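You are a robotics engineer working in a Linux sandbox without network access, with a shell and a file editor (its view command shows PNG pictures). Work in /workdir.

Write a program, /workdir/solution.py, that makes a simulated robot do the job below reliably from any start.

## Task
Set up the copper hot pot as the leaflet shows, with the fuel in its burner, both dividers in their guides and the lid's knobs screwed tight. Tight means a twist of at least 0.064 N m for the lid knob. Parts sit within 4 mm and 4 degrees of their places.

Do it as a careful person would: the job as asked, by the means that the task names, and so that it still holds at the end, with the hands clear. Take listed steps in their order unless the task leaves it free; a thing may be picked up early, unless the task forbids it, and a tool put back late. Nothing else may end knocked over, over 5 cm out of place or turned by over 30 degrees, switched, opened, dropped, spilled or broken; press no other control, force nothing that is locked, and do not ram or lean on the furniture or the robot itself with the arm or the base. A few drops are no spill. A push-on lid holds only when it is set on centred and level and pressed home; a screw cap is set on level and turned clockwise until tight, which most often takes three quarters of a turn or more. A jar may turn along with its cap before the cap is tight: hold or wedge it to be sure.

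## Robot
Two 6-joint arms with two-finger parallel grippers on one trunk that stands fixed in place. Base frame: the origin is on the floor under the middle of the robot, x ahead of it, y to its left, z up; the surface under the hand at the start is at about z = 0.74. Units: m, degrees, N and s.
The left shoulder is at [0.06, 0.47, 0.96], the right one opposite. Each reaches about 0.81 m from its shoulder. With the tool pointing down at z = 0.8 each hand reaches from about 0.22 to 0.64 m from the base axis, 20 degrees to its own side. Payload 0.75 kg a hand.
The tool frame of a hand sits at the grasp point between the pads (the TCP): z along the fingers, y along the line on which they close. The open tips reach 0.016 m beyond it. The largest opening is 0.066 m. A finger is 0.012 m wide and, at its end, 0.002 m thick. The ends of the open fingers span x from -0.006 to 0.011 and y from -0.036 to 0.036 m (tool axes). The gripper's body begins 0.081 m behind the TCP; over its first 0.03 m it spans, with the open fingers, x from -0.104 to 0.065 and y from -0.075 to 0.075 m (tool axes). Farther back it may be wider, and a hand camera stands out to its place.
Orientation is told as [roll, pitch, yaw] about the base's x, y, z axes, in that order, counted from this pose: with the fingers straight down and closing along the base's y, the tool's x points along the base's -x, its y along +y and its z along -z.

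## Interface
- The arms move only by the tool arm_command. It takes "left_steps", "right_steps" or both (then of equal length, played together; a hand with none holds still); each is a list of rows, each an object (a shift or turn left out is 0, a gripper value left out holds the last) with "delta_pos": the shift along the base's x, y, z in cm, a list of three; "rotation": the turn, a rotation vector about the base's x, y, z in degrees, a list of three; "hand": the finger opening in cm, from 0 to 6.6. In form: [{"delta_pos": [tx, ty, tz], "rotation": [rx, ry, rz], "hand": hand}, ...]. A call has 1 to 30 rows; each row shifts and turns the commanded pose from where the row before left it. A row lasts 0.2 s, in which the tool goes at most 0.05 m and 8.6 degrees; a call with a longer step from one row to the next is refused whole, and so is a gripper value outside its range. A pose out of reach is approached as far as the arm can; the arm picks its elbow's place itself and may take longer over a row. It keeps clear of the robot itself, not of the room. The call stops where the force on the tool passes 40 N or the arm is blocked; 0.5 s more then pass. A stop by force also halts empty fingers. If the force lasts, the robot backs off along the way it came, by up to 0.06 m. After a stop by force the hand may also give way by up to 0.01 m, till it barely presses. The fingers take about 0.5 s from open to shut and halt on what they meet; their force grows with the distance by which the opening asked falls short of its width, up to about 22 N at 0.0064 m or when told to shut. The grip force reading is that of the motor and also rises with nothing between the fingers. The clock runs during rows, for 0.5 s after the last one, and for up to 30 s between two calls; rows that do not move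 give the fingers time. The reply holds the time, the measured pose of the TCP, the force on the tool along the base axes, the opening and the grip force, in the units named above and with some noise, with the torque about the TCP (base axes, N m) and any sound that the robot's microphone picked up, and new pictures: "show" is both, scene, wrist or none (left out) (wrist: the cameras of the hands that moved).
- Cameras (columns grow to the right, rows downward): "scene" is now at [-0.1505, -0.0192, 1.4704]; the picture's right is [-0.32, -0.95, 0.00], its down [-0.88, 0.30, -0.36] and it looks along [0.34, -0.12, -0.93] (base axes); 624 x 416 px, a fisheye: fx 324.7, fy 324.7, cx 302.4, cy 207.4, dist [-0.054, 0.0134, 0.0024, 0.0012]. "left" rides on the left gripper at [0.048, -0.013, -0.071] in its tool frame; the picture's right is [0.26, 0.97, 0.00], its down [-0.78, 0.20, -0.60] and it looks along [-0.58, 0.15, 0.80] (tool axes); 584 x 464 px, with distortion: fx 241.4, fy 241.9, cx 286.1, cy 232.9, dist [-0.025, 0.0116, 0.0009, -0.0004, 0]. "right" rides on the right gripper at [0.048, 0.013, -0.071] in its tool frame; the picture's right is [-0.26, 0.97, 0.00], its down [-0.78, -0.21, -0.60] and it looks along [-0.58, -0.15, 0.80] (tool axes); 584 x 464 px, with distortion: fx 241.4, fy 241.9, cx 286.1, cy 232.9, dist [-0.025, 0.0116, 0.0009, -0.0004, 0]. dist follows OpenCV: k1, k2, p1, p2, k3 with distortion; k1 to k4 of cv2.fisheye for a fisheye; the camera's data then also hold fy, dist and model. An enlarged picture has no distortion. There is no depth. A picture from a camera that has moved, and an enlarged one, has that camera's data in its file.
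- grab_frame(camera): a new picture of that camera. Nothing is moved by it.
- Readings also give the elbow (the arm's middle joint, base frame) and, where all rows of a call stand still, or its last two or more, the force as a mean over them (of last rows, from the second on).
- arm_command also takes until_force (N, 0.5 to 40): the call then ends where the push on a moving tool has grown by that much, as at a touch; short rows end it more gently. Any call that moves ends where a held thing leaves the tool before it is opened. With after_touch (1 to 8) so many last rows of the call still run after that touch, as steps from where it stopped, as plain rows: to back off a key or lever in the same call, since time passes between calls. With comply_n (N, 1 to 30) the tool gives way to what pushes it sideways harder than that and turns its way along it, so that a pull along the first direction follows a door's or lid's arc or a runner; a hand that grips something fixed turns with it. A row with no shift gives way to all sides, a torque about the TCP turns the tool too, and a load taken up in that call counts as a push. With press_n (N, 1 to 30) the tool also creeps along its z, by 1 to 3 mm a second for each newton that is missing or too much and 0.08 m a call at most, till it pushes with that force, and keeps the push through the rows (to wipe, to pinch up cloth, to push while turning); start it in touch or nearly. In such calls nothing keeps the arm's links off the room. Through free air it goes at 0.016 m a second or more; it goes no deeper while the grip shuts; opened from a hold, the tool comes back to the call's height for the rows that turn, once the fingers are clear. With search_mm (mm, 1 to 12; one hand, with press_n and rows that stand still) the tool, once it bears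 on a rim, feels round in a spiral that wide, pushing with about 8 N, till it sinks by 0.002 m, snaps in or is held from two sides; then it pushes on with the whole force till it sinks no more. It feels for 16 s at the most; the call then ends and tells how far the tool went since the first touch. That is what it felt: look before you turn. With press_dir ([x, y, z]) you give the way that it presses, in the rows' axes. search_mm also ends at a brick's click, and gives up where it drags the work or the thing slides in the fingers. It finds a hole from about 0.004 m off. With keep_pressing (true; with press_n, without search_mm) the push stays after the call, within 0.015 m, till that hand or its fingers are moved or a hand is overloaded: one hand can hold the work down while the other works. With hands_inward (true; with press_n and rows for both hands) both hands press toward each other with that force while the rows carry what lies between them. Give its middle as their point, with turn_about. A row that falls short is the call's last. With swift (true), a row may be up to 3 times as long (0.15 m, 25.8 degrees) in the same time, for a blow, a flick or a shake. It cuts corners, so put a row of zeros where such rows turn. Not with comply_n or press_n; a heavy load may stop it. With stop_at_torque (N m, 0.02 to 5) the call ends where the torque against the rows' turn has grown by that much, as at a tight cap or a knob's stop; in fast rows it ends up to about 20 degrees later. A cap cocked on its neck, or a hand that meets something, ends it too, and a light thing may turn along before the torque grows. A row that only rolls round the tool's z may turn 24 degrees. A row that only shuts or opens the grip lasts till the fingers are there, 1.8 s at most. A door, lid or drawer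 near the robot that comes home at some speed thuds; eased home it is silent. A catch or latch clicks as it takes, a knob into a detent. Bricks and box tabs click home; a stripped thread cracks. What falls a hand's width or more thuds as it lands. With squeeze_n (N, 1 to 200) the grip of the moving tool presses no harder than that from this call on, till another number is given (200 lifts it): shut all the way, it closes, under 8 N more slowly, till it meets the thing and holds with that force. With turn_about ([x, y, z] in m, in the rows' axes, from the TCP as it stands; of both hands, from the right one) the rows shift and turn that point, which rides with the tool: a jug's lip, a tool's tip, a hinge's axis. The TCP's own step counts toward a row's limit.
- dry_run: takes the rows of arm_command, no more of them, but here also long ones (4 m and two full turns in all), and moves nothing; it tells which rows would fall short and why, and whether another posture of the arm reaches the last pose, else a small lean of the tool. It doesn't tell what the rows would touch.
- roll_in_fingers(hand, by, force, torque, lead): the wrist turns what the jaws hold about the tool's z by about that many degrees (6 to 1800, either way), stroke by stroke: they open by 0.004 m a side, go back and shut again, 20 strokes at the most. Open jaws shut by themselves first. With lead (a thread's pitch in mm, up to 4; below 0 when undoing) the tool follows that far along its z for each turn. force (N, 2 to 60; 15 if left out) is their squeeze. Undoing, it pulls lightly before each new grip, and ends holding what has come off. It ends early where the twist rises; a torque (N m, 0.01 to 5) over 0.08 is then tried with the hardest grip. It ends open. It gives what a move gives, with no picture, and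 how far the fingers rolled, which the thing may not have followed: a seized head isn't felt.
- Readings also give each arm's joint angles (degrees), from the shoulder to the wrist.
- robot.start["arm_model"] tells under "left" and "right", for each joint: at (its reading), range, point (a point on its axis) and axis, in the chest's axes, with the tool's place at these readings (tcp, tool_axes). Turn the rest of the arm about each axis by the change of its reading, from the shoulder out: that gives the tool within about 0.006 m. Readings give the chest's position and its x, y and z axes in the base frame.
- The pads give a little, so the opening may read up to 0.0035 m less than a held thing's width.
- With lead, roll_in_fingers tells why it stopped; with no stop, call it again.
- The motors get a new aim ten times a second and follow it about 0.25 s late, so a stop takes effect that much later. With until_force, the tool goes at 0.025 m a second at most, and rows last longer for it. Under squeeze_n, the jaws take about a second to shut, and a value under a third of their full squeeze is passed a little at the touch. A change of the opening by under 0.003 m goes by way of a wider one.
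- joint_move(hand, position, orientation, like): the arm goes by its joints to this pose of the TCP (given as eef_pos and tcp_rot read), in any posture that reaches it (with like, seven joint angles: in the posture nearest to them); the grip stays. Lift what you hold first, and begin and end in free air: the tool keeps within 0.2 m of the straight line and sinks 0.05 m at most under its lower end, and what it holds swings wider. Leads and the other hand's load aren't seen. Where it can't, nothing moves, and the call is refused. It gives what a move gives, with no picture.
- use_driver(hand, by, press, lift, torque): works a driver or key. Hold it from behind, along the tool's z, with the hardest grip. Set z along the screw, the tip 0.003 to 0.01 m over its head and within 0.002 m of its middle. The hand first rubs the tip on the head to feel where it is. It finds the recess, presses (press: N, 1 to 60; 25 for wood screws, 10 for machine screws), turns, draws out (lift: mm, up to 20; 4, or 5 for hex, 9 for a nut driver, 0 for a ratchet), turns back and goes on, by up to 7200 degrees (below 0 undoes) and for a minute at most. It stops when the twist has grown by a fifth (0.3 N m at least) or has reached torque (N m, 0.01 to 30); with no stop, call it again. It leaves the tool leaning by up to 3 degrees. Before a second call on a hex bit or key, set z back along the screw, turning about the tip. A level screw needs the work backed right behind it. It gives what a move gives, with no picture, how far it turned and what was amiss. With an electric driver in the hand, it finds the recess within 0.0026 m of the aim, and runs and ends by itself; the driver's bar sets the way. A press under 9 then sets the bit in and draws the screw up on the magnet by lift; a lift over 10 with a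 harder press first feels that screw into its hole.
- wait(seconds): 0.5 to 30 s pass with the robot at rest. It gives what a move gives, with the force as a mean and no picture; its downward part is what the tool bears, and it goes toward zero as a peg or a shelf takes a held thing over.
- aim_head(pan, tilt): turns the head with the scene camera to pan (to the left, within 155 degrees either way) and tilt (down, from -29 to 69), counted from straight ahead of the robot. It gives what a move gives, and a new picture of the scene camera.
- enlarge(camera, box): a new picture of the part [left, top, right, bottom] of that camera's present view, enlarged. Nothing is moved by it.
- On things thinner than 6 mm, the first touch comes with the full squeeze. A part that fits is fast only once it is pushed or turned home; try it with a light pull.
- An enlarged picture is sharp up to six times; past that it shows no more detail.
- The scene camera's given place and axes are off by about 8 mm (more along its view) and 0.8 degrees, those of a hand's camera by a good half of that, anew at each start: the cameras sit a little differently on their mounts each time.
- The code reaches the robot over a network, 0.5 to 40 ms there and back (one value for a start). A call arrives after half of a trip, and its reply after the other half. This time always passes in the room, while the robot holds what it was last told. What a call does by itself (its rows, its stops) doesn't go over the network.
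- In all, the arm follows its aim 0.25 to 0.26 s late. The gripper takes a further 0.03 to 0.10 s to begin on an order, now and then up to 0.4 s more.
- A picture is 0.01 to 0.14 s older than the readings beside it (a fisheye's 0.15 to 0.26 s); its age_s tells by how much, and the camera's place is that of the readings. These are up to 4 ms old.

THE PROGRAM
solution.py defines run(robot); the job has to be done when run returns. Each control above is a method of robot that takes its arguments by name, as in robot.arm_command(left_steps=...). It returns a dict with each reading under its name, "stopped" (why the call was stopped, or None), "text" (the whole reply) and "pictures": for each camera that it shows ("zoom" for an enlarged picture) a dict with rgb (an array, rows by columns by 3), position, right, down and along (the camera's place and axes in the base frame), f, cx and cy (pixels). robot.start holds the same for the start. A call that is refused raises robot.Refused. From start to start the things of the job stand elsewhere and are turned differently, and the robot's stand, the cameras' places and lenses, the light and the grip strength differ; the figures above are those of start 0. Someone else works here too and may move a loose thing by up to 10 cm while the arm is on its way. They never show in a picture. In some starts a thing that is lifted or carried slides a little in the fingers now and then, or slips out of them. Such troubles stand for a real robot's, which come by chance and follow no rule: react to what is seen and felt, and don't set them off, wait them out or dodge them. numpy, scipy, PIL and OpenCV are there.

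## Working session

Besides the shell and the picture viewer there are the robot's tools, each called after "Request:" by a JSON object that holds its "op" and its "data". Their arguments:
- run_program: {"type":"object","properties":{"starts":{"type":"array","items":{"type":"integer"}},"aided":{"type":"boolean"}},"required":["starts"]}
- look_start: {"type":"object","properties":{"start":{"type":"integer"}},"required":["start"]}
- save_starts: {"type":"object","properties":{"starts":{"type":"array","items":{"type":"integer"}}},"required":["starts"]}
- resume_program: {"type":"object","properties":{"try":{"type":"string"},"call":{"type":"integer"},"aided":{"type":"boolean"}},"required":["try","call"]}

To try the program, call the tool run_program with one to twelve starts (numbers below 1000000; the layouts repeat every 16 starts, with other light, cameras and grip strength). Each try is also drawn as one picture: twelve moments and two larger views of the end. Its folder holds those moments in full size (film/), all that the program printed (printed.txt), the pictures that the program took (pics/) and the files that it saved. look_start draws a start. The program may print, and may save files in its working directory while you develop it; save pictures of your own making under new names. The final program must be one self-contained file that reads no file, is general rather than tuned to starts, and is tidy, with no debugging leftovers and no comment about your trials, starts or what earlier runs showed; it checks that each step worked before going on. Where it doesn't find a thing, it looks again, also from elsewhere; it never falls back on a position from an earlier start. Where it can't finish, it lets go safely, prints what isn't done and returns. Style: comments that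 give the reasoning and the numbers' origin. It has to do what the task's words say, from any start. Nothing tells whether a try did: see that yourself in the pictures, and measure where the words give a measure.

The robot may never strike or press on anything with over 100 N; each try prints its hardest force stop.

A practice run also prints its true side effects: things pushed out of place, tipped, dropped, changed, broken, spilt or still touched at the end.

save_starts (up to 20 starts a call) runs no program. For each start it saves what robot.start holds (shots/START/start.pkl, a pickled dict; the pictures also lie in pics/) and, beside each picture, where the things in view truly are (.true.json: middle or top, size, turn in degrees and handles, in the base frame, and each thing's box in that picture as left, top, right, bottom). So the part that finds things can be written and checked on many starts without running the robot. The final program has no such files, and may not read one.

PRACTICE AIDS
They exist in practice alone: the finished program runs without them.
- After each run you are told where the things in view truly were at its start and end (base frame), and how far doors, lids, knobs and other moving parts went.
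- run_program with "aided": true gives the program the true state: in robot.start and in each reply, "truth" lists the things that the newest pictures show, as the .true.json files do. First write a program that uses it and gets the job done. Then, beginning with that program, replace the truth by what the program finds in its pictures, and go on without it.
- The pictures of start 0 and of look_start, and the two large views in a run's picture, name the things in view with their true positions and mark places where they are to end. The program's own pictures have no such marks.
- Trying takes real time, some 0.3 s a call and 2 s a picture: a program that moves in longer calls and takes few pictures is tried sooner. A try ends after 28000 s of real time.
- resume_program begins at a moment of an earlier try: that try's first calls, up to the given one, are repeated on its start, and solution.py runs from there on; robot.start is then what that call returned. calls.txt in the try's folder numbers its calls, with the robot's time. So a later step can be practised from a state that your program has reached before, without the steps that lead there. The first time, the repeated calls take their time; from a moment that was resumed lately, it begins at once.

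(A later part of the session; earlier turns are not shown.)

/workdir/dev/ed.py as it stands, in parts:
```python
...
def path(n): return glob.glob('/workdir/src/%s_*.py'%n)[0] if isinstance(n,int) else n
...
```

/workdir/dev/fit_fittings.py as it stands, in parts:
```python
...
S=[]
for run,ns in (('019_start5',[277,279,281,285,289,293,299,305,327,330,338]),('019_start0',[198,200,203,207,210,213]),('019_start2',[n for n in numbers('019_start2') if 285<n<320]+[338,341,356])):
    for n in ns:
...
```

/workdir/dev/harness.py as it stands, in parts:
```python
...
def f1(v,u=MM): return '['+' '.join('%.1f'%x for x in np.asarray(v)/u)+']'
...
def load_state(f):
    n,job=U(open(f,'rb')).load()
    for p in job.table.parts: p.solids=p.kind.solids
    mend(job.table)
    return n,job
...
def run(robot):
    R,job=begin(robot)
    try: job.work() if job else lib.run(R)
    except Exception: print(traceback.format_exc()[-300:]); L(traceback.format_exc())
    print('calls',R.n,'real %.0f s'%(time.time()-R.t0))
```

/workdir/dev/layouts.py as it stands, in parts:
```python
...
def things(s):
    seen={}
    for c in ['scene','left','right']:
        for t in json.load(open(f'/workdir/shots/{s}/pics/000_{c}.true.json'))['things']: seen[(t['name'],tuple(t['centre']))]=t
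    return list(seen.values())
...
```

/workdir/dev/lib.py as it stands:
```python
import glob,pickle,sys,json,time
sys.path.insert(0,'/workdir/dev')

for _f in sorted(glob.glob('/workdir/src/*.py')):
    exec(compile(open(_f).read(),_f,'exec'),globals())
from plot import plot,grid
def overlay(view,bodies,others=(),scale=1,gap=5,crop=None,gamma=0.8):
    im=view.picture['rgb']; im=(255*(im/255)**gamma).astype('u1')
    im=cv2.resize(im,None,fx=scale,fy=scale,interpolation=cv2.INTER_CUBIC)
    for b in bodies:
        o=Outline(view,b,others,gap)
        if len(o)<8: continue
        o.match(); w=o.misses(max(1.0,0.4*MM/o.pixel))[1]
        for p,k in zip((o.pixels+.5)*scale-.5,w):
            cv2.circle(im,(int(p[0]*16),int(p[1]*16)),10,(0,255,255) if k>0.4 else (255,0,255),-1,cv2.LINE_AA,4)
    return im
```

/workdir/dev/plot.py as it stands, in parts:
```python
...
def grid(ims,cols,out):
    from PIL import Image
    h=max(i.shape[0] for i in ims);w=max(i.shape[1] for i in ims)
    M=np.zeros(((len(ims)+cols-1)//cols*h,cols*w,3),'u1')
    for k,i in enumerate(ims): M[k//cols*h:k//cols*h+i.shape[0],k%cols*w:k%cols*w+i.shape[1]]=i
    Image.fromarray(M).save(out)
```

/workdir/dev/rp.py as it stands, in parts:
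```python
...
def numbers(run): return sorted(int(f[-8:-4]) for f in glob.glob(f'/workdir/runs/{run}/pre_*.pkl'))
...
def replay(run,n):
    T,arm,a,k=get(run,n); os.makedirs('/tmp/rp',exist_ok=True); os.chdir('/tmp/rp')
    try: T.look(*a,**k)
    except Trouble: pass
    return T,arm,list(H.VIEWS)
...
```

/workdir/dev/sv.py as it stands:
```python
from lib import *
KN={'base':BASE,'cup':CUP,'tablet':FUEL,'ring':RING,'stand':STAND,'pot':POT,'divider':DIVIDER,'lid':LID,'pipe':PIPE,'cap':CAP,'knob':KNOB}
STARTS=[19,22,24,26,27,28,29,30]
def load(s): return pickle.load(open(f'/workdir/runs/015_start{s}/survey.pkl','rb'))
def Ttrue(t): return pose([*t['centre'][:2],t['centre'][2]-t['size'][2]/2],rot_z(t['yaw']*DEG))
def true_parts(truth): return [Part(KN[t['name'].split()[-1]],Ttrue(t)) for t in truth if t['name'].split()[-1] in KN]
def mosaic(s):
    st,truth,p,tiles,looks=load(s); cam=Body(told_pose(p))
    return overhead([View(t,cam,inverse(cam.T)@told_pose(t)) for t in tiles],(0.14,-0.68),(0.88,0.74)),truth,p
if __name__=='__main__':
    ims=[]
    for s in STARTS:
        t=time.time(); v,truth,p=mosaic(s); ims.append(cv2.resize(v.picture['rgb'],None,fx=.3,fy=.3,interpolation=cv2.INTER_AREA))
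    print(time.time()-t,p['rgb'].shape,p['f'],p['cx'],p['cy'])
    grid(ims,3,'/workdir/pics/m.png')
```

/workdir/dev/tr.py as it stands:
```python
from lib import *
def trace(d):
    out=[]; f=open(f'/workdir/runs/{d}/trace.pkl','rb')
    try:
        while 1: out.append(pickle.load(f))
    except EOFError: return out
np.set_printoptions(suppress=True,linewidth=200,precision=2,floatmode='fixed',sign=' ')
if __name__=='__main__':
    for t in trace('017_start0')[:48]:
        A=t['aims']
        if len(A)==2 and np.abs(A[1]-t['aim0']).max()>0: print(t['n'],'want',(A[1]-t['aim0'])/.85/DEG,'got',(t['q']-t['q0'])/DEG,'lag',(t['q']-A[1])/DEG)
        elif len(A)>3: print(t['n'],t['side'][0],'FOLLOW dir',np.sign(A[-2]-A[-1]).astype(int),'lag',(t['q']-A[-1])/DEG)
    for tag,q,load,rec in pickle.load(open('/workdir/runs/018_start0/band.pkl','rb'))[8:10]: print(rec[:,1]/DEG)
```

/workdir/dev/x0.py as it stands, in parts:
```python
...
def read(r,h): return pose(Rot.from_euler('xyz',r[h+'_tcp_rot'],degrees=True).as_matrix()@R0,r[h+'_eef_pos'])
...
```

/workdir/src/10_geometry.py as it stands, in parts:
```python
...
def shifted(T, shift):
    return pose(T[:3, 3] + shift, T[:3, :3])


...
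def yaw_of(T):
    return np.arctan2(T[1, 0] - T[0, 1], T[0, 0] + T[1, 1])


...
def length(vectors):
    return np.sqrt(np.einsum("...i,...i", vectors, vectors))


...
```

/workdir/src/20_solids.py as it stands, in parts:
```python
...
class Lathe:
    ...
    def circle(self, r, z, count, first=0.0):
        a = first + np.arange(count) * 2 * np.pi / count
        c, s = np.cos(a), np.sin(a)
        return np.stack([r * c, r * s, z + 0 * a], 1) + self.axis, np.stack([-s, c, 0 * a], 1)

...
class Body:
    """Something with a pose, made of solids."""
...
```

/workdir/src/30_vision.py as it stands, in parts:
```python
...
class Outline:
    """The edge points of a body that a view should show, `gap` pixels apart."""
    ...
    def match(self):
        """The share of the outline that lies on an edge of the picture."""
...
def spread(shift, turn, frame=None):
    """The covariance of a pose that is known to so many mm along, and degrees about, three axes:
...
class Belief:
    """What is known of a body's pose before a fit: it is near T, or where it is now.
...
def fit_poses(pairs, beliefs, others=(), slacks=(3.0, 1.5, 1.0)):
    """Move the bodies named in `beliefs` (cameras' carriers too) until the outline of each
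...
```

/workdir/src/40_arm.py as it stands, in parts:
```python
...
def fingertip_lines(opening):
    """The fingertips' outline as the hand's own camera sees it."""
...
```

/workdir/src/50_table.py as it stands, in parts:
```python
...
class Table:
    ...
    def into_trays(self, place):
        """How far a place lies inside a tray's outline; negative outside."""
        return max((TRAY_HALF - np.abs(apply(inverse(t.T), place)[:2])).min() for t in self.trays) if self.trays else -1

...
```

View /workdir/pics/a.png

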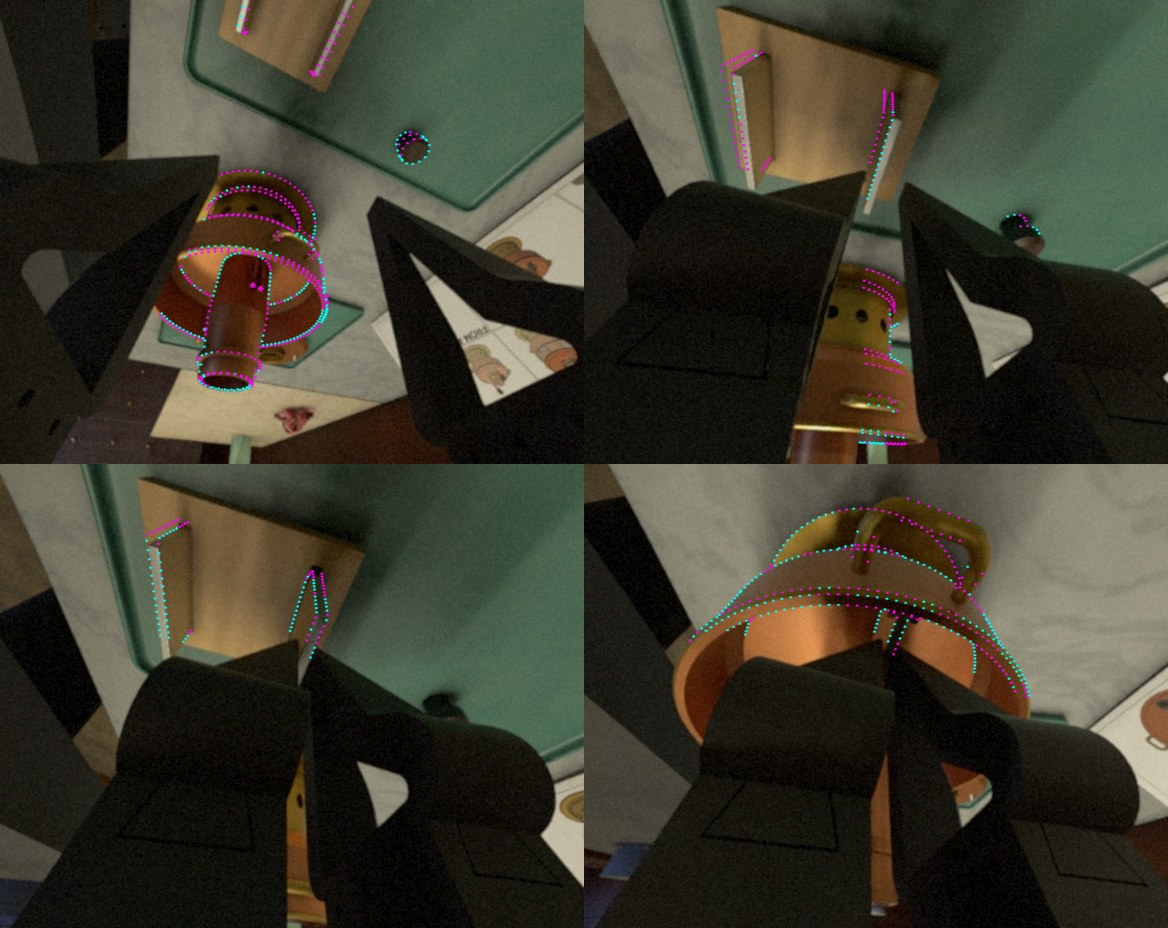

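```bash
cd /workdir; grep -v "settle\|grip" runs/019_start2/log.txt | sed -n 11,42p | cut -c1-130; cat > /tmp/t.py <<'E'
import sys; sys.path.insert(0,'/workdir/dev')
from rp import *
from layouts import things
for f in sorted(glob.glob('/workdir/runs/019_start2/state*'))[:5]:
    n,J=load_state(f); T=J.table; print(n,f1(J.base.at),J.site is not None and f1(J.site),'%.1f'%(T.into_trays(J.base.at)/MM),[(f1(t.at),round(yaw_of(t.T)/DEG,1).item()) for t in T.trays])
print([(t['name'],t['centre'],t['yaw']) for t in things(2) if 'tray' in t['name'] or 'base' in t['name']])
E
python /tmp/t.py
```

```text
36 STEP base t=85 real=133
36   take left base [419.6 66.4 740.1] -84/0
38    look hand[-0.3 0.2 -2.0] 0.5d | base m0.53 d[0.2 0.5 -0.1]
40    look hand[0.6 -0.0 0.6] 0.3d | base m0.43 d[-0.1 0.1 0.1]
45    look hand[0.1 -1.2 0.2] 0.4d | base m0.43 d[0.1 -0.9 -0.0]
57    look hand[0.8 0.2 0.5] 0.2d | base m0.66/0.64 d[0.7 -1.9 -0.2] | base m0.66/0.64 tilt0.2
58 STEP base t=124 real=180
59 STEP cup t=125 real=181
59   take left cup [549.6 56.2 739.9] -45/20
61    look hand[0.1 1.1 0.6] 0.4d | cup m0.42 d[0.4 0.3 -0.2]
63    look hand[0.0 0.0 0.0] 0.0d | cup m0.27 d[0.1 -0.3 0.0]
65    look hand[0.0 0.0 0.0] 0.0d | cup m0.25 d[0.0 -0.1 -0.0]
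70    look hand[0.0 0.0 0.0] 0.0d | cup m0.32 tilt0.7 dh[-0.7 0.4 0.9] 0.5d
70   lower cup on base True [335.4 59.1 745.9]
73    look hand[1.1 0.4 -0.3] 0.4d | base m0.38/0.59 d[0.3 0.3 -0.0] | cup m0.67/0.76 tilt1.3 dh[0.1 -0.1 -2.1] 3.0d rel[1.0 2.6 4
76    look hand[-0.3 -0.3 0.1] 0.2d | base m0.32/0.58 d[-0.4 -0.2 0.3] | cup m0.64/0.79 tilt0.2 dh[0.1 -0.0 -0.1] 0.1d rel[1.4 0.7
83    look hand[0.3 0.2 -0.0] 0.1d | base m0.31/0.57 d[0.3 0.2 -0.2] | cup m0.63/0.80 tilt0.5 dh[-0.0 0.0 0.0] 0.1d rel[-0.3 -0.3 
86    look hand[-0.3 -0.3 0.1] 0.1d | base m0.35/0.57 d[-0.4 -0.2 0.2] | cup m0.66/0.79 tilt0.3 dh[-0.0 0.0 0.1] 0.0d rel[0.3 -0.2
92    look hand[0.4 0.2 0.8] 0.2d | cup m0.59/0.81 d[0.2 0.2 -0.0] | cup m0.59/0.81 tilt0.1
92   confirm cup [-0.7 0.2 0.3] tilt 0.3 yaw 16.0
93 STEP tablet t=168 real=254
93   take right tablet [366.6 -162.5 744.9] 105/10
96    look hand[0.2 1.2 0.2] 0.3d | tablet m0.85 d[-0.2 -0.8 -0.0]
98    look hand[0.0 -0.3 -0.3] 0.2d | tablet m0.87 d[-0.1 -0.2 0.1]
101    look hand[-0.0 -0.2 0.1] 0.1d | tablet m0.85 d[-0.0 -0.1 0.1]
109    look hand[0.1 -0.3 -0.4] 0.1d | tablet m0.87 tilt0.6 dh[-0.1 -0.2 -0.3] 0.1d
109   lower tablet on cup True [335.3 59.4 750.3]
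112    look hand[0.7 1.1 0.0] 0.1d | cup m0.67/0.68 d[0.4 -0.9 -0.4] | tablet m0.82/0.70 tilt0.4 dh[-0.6 0.3 -0.3] 0.5d rel[-2.1 2
115    look hand[0.4 -0.1 0.3] 0.1d | cup m0.66/0.73 d[-0.2 -0.0 0.1] | tablet m0.82/0.71 tilt0.3 dh[0.0 -0.1 0.3] 0.2d rel[0.2 0.
118    look hand[-0.0 0.1 -0.1] 0.1d | cup m0.67/0.66 d[0.2 0.1 0.0] | tablet m0.74/0.74 tilt0.1 dh[-0.1 -0.1 -0.1] 0.4d rel[-0.5 
124    look hand[0.4 0.1 0.7] 0.3d | tablet m0.68/0.68 d[1.1 -0.9 -1.0] | tablet m0.68/0.68 tilt8.0
124   confirm tablet [1.0 -0.0 -0.9] tilt 8.0 yaw 30.3
36 [419.6 66.4 740.1] False -103.9 [('[415.8 -192.6 740.0]', 0.4), ('[387.5 349.4 740.0]', 0.0)]
58 [335.4 59.1 739.9] [332.6 57.4 740.0] -97.3 [('[415.8 -192.6 740.0]', 0.4), ('[387.5 349.4 740.0]', 0.0)]
59 [335.4 59.1 739.9] [335.4 59.1 739.9] -97.3 [('[415.8 -192.6 740.0]', 0.4), ('[387.5 349.4 740.0]', 0.0)]
93 [335.6 59.2 739.9] [335.4 59.1 739.9] -97.4 [('[415.8 -192.6 740.0]', 0.4), ('[387.5 349.4 740.0]', 0.0)]
125 [335.6 59.2 739.8] [335.4 59.1 739.9] -97.4 [('[415.8 -192.6 740.0]', 0.4), ('[387.5 349.4 740.0]', 0.0)]
[('hot pot base', [0.426, 0.068, 0.747], -89.0), ('burner tray', [0.426, -0.19, 0.746], -90.0), ('pot tray', [0.398, 0.348, 0.748], -90.0)]
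```

View /workdir/runs/019_start2/film.png

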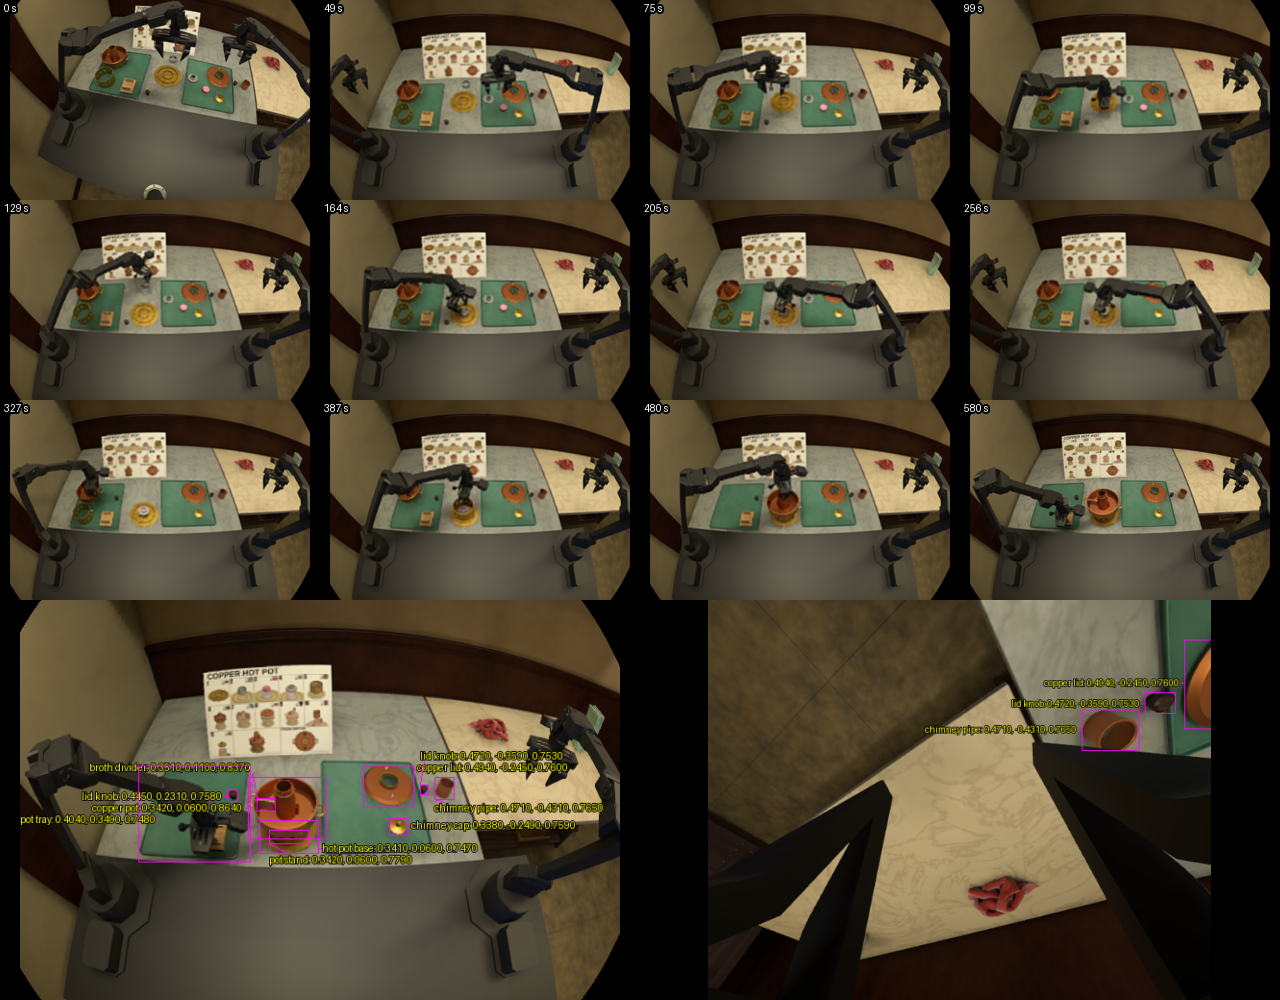

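```bash
cd /workdir; awk '/STEP stand/,/STEP divider/' runs/019_start2/log.txt | cut -c1-110 | head -52 | grep -v "rel"; cat > /tmp/t.py <<'E'
import sys; sys.path.insert(0,'/workdir/dev')
from tr import *
for t in trace('019_start2'):
    if 170<t['n']<290 and length(np.array(t['force']))>11: print(t['n'],t['held'],t['force'],end='; ')
E
python /tmp/t.py
```

```text
161 STEP stand t=262 real=459
161   take left knob [273.4 150.4 740.4] -90/0
165    look hand[-0.2 0.1 -0.2] 0.3d | knob m0.55 d[0.3 -0.2 -0.5]
167    look hand[-0.0 -0.8 -0.5] 0.4d | knob m0.45 d[0.2 -0.4 -0.0]
169    settle True 2 [0.5 0.0 0.2] 0.4d
171    look hand[0.0 0.2 -0.1] 0.1d | knob m0.39 d[0.1 0.0 -0.1]
173    settle True 2 [0.3 0.4 0.7] 0.2d
174    grip 0.0 -> 23.2
176    look hand[0.3 -0.6 0.2] 0.2d | knob m0.45 tilt0.5 dh[-0.2 -0.0 0.1] 0.3d
176   lower knob on - False [430.0 230.0 745.0]
178    look hand[-0.8 0.2 3.6] 0.8d | knob m0.34 tilt0.8 dh[0.2 0.0 -0.4] 0.1d
180    look hand[-0.2 0.5 0.0] 0.2d | knob m0.10 tilt0.2 dh[-0.1 -0.0 -0.2] 0.3d
182    look hand[-0.1 0.1 0.1] 0.1d | knob m0.13 tilt0.3 dh[0.0 -0.1 -0.0] 0.2d
185    settle False 3 [2.4 -1.3 2.8] 0.5d
186    look hand[-0.2 -0.0 0.2] 0.1d | knob m0.13 tilt0.6 dh[-0.6 0.2 -0.8] 0.4d
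189    settle False 3 [2.3 -1.7 2.4] 0.6d
190    look hand[0.0 0.0 0.0] 0.0d | knob m0.13 tilt0.9 dh[-0.2 0.1 -1.1] 0.6d
190    settle False 0 [2.3 -1.9 3.5] 0.9d
192    grip 36.5 -> 36.5
196    look hand[1.5 -0.7 -2.9] 0.8d | knob m0.44/0.59 d[1.0 1.1 -0.3] | knob m0.44/0.59 tilt0.6
197 STEP stand t=327 real=602
197   take left stand [307.2 412.2 744.9] -59/0
199    look hand[0.2 0.4 -0.0] 0.5d | stand m0.56 d[-0.5 -0.1 -0.0]
201    look hand[0.0 0.1 0.2] 0.1d | stand m0.52 d[-0.1 0.0 0.0]
202    settle True 1 [-0.3 -0.8 1.2] 0.3d
204    look hand[-0.3 0.1 0.4] 0.6d | stand m0.39 d[-0.1 0.1 0.2]
208    settle True 4 [0.3 0.2 -0.8] 0.2d
209    grip 0.0 -> 2.9
211    look hand[0.0 0.0 0.0] 0.0d | stand m0.59 tilt0.3 dh[-0.5 -0.5 2.4] 0.5d
211   lower stand on base True [335.5 59.3 745.9]
215    look hand[0.6 -0.2 -0.7] 0.3d | base m0.57/0.62 d[0.2 -0.1 -0.0] | stand m0.71/0.74 tilt1.1 dh[0.4 1.2 
218    look hand[0.1 0.1 -0.2] 0.1d | base m0.50/0.63 d[-0.2 -0.1 0.3] | stand m0.43/0.65 tilt0.3 dh[-0.1 0.0 
219    settle True 1 [0.1 0.4 -0.3] 0.3d
221    look hand[0.5 0.8 -0.3] 1.0d | base m0.52/0.62 d[-0.2 -0.0 0.2] | stand m0.42/0.62 tilt0.4 dh[0.2 0.5 0
233    settle False 12 [-0.3 -0.6 -0.3] 0.2d
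235    look hand[-0.3 -0.4 0.3] 0.5d | base m0.52/0.63 d[0.2 0.1 -0.2] | stand m0.47/0.64 tilt0.7 dh[-0.2 -0.6
237    settle True 2 [-0.1 0.5 0.2] 0.1d
239    look hand[0.3 -0.6 -0.3] 1.1d | base m0.54/0.62 d[-0.1 -0.0 0.2] | stand m0.41/0.62 tilt0.2 dh[0.1 0.6 
251    settle False 12 [0.9 0.3 -1.3] 0.2d
253    look hand[-0.1 0.6 0.3] 0.9d | base m0.53/0.62 d[0.0 -0.0 -0.0] | stand m0.41/0.63 tilt0.3 dh[0.0 -0.1 
256    look hand[-0.4 -0.6 -0.3] 0.8d | base m0.42/0.64 d[0.0 0.0 0.1] | stand m0.43/0.66 tilt0.3 dh[0.3 -0.2 
258    grip 15.6 -> 15.7
262    look hand[1.3 1.6 -0.6] 1.0d | stand m0.58/0.72 d[0.3 0.2 -0.4] | stand m0.58/0.72 tilt0.1
262   confirm stand [0.4 -0.5 0.0] tilt 0.0 yaw 39.6
263 STEP pot t=412 real=806
263   take left pot [472.6 417.9 745.3] -61/0
265    look hand[0.6 -0.1 -0.6] 0.4d | pot m0.56 d[-0.4 -0.2 0.1]
267    look hand[-0.2 0.3 -0.3] 0.3d | pot m0.55 d[0.2 0.4 -0.0]
268    settle True 1 [0.0 0.0 -0.3] 0.1d
270    look hand[-0.2 -0.2 0.2] 0.2d | pot m0.51 d[-0.6 -0.3 0.1]
276    settle True 6 [0.4 0.2 -0.3] 0.1d
277    grip 0.0 -> 48.7
183 knob [-5.9, 2.7, 11.4]; 184 knob [-12.9, 6.5, 13.9]; 185 knob [-8.8, 6.7, 15.8]; 187 knob [0.5, -0.8, 17.6]; 188 knob [0.3, 0.4, 19.3]; 189 knob [-7.0, 3.5, 14.6]; 213 stand [-6.3, 8.2, -4.6]; 222 stand [-7.2, 7.5, -4.7]; 227 stand [-10.2, 12.6, -4.1]; 241 stand [8.6, -10.9, -2.2]; 242 stand [10.6, -11.8, -2.9]; 244 stand [8.1, -11.8, -2.8]; 245 stand [10.7, -13.3, -3.5]; 246 stand [11.2, -14.3, -3.9]; 250 stand [8.1, -7.7, -4.1]; 251 stand [10.6, -13.3, -4.0]; 254 stand [-11.2, 12.3, -4.1]; 259 - [9.2, -10.6, 0.4]; 278 pot [9.6, -0.5, -6.6]; 288 pot [-6.6, 8.3, -8.5]; 
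```

```bash
cd /workdir; cat > /tmp/t.py <<'E'
import sys; sys.path.insert(0,'/workdir/dev')
from rp import *
ims=[]
for n in(63,76,180,182):
    T,arm,V=replay('019_start2',n); v=V[0]
    tips=Body(arm.hand.T,fingertip_lines(arm.opening)); print(v.grain,Outline(v,tips,gap=2).match())
    im=overlay(v,T.known,T.screens,2,gamma=.6)
    for p in Outline(v,tips,gap=3).pixels: cv2.circle(im,tuple((p*2+.5).round().astype(int).tolist()),1,(255,255,0),-1)
    ims.append(im[:480,240:940])
grid(ims,2,'/workdir/pics/a.png')
E
python /tmp/t.py
```

```text
63    look hand[0.0 0.0 0.0] 0.0d | cup m0.26 d[-0.1 -0.4 0.1]
2.3280861377716064 0.8144787272344308
76    look hand[-0.3 -0.3 0.1] 0.2d | base m0.48/0.78 d[-0.4 -0.3 0.3] | cup m0.64/0.79 tilt0.2 dh[0.1 -0.0 -0.1] 0.1d rel[1.4 0.7 25.5]
2.405637264251709 0.5126027321495603
180    look hand[0.0 0.0 0.0] 0.0d | knob m0.13 tilt0.2 dh[-0.2 -0.0 -0.1] 0.3d
2.0851995944976807 0.45082644258734844
182    look hand[0.0 0.0 0.0] 0.0d | knob m0.13 tilt0.3 dh[0.0 -0.1 -0.0] 0.2d
2.1107370853424072 0.46410053247001254
```

View /workdir/pics/a.png

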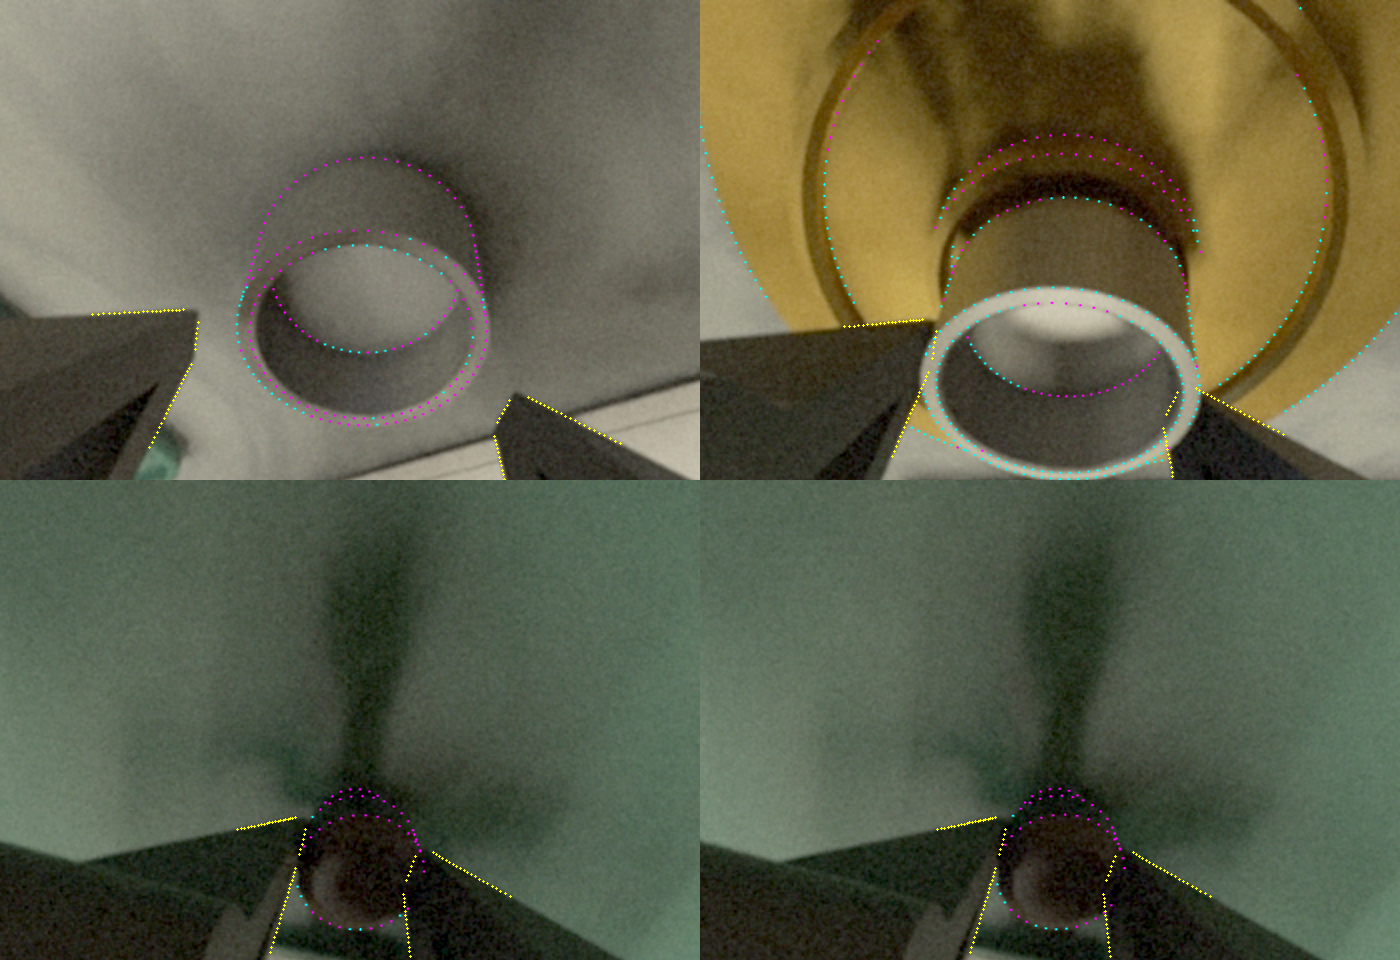

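```bash
cd /workdir; cat > /tmp/t.py <<'E'
import sys; sys.path.insert(0,'/workdir/dev')
from rp import *
H.L=lambda *a:None; H.overlay=lambda *a:np.zeros((2,2,3),'u1')
def prep(v,s,c,floor,k=2.5):
    im=v.picture['rgb'].astype(np.float32); g=im.mean(2,keepdims=True)
    v.image=cv2.GaussianBlur(g,(0,0),s)[...,None]+cv2.GaussianBlur(im-g,(0,0),s*c)
    dx=cv2.Sobel(v.image,cv2.CV_32F,1,0,scale=1/8); dy=cv2.Sobel(v.image,cv2.CV_32F,0,1,scale=1/8)
    xx,yy,xy=(dx*dx).sum(2),(dy*dy).sum(2),(dx*dy).sum(2); g=float(np.sqrt(np.median(xx+yy))); v.grain=max(g,floor)
    v.grooves=np.dstack([xx-yy,2*xy])/(xx+yy+(k*v.grain)**2)[...,None]; return g
for run in('019_start2','019_start5','019_start0'):
  D={}
  for n in numbers(run)[10:70:3]:
    T,arm,V=replay(run,n)
    for vi,v in enumerate(V):
        for p in T.known:
            if len(Outline(v,p,T.screens))>50 and length(p.at-arm.hand.at)<.15: D.setdefault('head' if vi else arm.side,[]).append((v,p,T.screens))
  for cam,items in D.items():
    s=run[-6:]+' %-5s'%cam
    for cfg in[(.7,1,.6),(1,1,.6),(1.4,1,.6),(1.4,1,.4),(1.1,1.8,.5),(1.8,1,.4)]:
        a=[];b=[];G=[]
        for v,p,scr in items[::len(items)//14+1]:
            G.append(prep(v,*cfg)); T0=p.T; fit_poses([(v,p)],[Belief(p,spread(1.5,1))],scr,(3,2,1.2)); a.append(Outline(v,p,scr).match())
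            for d in([.008,0,0],[0,-.009,0]):
                p.T=shifted(T0,d); fit_poses([(v,p)],[Belief(p,spread(1.5,1))],scr,(2,1.2)); b.append(Outline(v,p,scr).match())
            p.T=T0
        s+=' | g%.1f %.2f(%.2f) %.2f(%.2f)'%(np.mean(G),np.mean(a),np.percentile(a,15),np.mean(b),np.percentile(b,90))
    print(s,flush=True)
E
python /tmp/t.py
```

```text
start2 left  | g2.3 0.63(0.48) 0.24(0.43) | g1.7 0.65(0.52) 0.24(0.44) | g1.2 0.63(0.48) 0.23(0.43) | g1.2 0.63(0.48) 0.23(0.43) | g1.5 0.64(0.51) 0.23(0.41) | g1.0 0.59(0.42) 0.23(0.41)
start2 head  | g1.6 0.73(0.58) 0.13(0.26) | g1.3 0.73(0.59) 0.13(0.26) | g1.1 0.72(0.58) 0.13(0.26) | g1.1 0.72(0.58) 0.13(0.26) | g1.2 0.72(0.59) 0.13(0.26) | g1.0 0.68(0.55) 0.12(0.24)
start2 right | g1.1 0.77(0.65) 0.15(0.24) | g1.0 0.76(0.65) 0.14(0.21) | g0.9 0.73(0.63) 0.14(0.21) | g0.9 0.73(0.63) 0.14(0.21) | g0.9 0.74(0.63) 0.14(0.21) | g0.9 0.69(0.60) 0.14(0.23)
start5 left  | g1.2 0.70(0.61) 0.19(0.40) | g1.1 0.69(0.58) 0.19(0.39) | g0.9 0.64(0.53) 0.18(0.35) | g0.9 0.64(0.53) 0.18(0.35) | g1.0 0.67(0.57) 0.19(0.39) | g0.9 0.59(0.46) 0.16(0.33)
start5 head  | g1.2 0.82(0.77) 0.18(0.32) | g1.1 0.81(0.75) 0.18(0.32) | g1.1 0.78(0.71) 0.18(0.31) | g1.1 0.78(0.71) 0.18(0.31) | g1.1 0.80(0.73) 0.18(0.31) | g1.1 0.73(0.67) 0.16(0.30)
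start5 right | g1.2 0.79(0.69) 0.22(0.44) | g1.0 0.77(0.66) 0.21(0.39) | g1.0 0.73(0.61) 0.20(0.33) | g1.0 0.73(0.61) 0.20(0.33) | g1.0 0.75(0.62) 0.21(0.37) | g1.0 0.69(0.56) 0.19(0.30)
start0 left  | g1.5 0.75(0.70) 0.19(0.35) | g1.2 0.75(0.69) 0.19(0.35) | g1.0 0.72(0.65) 0.18(0.35) | g1.0 0.72(0.65) 0.18(0.35) | g1.1 0.74(0.68) 0.19(0.35) | g0.9 0.68(0.62) 0.17(0.29)
start0 right | g1.8 0.74(0.57) 0.17(0.31) | g1.4 0.75(0.59) 0.16(0.26) | g1.1 0.74(0.58) 0.15(0.26) | g1.1 0.74(0.58) 0.15(0.26) | g1.3 0.73(0.56) 0.15(0.25) | g1.0 0.70(0.55) 0.14(0.24)
start0 head  | g1.7 0.68(0.59) 0.15(0.25) | g1.4 0.70(0.62) 0.16(0.25) | g1.1 0.69(0.63) 0.16(0.25) | g1.1 0.69(0.63) 0.16(0.25) | g1.3 0.69(0.60) 0.15(0.25) | g0.9 0.66(0.58) 0.15(0.24)
```

```bash
cd /workdir; python - <<'E'
s=open('/tmp/t.py').read()
s=s.replace("def prep(v,s,c,floor,k=2.5):","def prep(v,s,k,ts=0,c=1,floor=.35):").replace("np.median(xx+yy)","np.percentile(xx+yy,25)")
s=s.replace("    v.grooves=np","    if ts: xx,yy,xy=(cv2.GaussianBlur(a,(0,0),ts) for a in(xx,yy,xy))\n    v.grooves=np")
s=s.replace("[(.7,1,.6),(1,1,.6),(1.4,1,.6),(1.4,1,.4),(1.1,1.8,.5),(1.8,1,.4)]","[(.7,4),(1,3),(1,2),(1,1.3),(1,1.5,1.2),(1.2,2)]")
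s=s.replace("for run in('019_start2','019_start5','019_start0'):","for run,ns in(('019_start2',[40,45,61,63,65,70,76,171,178,180,204]),('019_start2',0),('019_start5',0)):").replace("in numbers(run)[10:70:3]","in ns or numbers(run)[10:70:4]")
open('/tmp/t.py','w').write(s)
E
python /tmp/t.py
```

```text
start2 left  | g1.5 0.44(0.30) 0.15(0.28) | g1.1 0.52(0.36) 0.17(0.31) | g1.1 0.56(0.40) 0.19(0.32) | g1.1 0.60(0.43) 0.20(0.34) | g1.1 0.55(0.39) 0.18(0.32) | g0.9 0.57(0.41) 0.19(0.32)
start2 head  | g1.1 0.70(0.60) 0.12(0.19) | g0.9 0.74(0.65) 0.13(0.21) | g0.9 0.78(0.69) 0.15(0.23) | g0.9 0.80(0.72) 0.17(0.25) | g0.9 0.76(0.67) 0.15(0.24) | g0.7 0.77(0.69) 0.15(0.22)
start2 left  | g1.5 0.64(0.54) 0.22(0.37) | g1.1 0.69(0.58) 0.24(0.40) | g1.1 0.72(0.53) 0.25(0.42) | g1.1 0.74(0.55) 0.27(0.43) | g1.1 0.70(0.52) 0.25(0.42) | g0.9 0.71(0.53) 0.25(0.43)
start2 head  | g1.1 0.72(0.57) 0.15(0.27) | g0.8 0.77(0.63) 0.16(0.27) | g0.8 0.80(0.67) 0.18(0.29) | g0.8 0.81(0.70) 0.19(0.31) | g0.8 0.78(0.64) 0.18(0.29) | g0.7 0.79(0.67) 0.18(0.29)
start2 right | g0.6 0.78(0.64) 0.25(0.48) | g0.5 0.79(0.67) 0.25(0.48) | g0.5 0.80(0.69) 0.26(0.44) | g0.5 0.81(0.71) 0.26(0.41) | g0.5 0.77(0.65) 0.25(0.44) | g0.4 0.79(0.68) 0.26(0.47)
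start5 left  | g0.8 0.71(0.66) 0.24(0.41) | g0.6 0.72(0.66) 0.25(0.39) | g0.6 0.74(0.67) 0.25(0.37) | g0.6 0.75(0.68) 0.25(0.37) | g0.6 0.71(0.65) 0.24(0.38) | g0.5 0.72(0.65) 0.24(0.37)
start5 head  | g0.7 0.86(0.81) 0.20(0.31) | g0.6 0.87(0.82) 0.21(0.32) | g0.6 0.88(0.84) 0.22(0.33) | g0.6 0.88(0.84) 0.23(0.35) | g0.6 0.86(0.82) 0.22(0.33) | g0.5 0.87(0.83) 0.22(0.33)
start5 right | g0.7 0.80(0.70) 0.23(0.43) | g0.5 0.82(0.73) 0.22(0.38) | g0.5 0.83(0.74) 0.23(0.37) | g0.5 0.83(0.76) 0.24(0.36) | g0.5 0.80(0.71) 0.23(0.40) | g0.5 0.82(0.73) 0.23(0.36)
```

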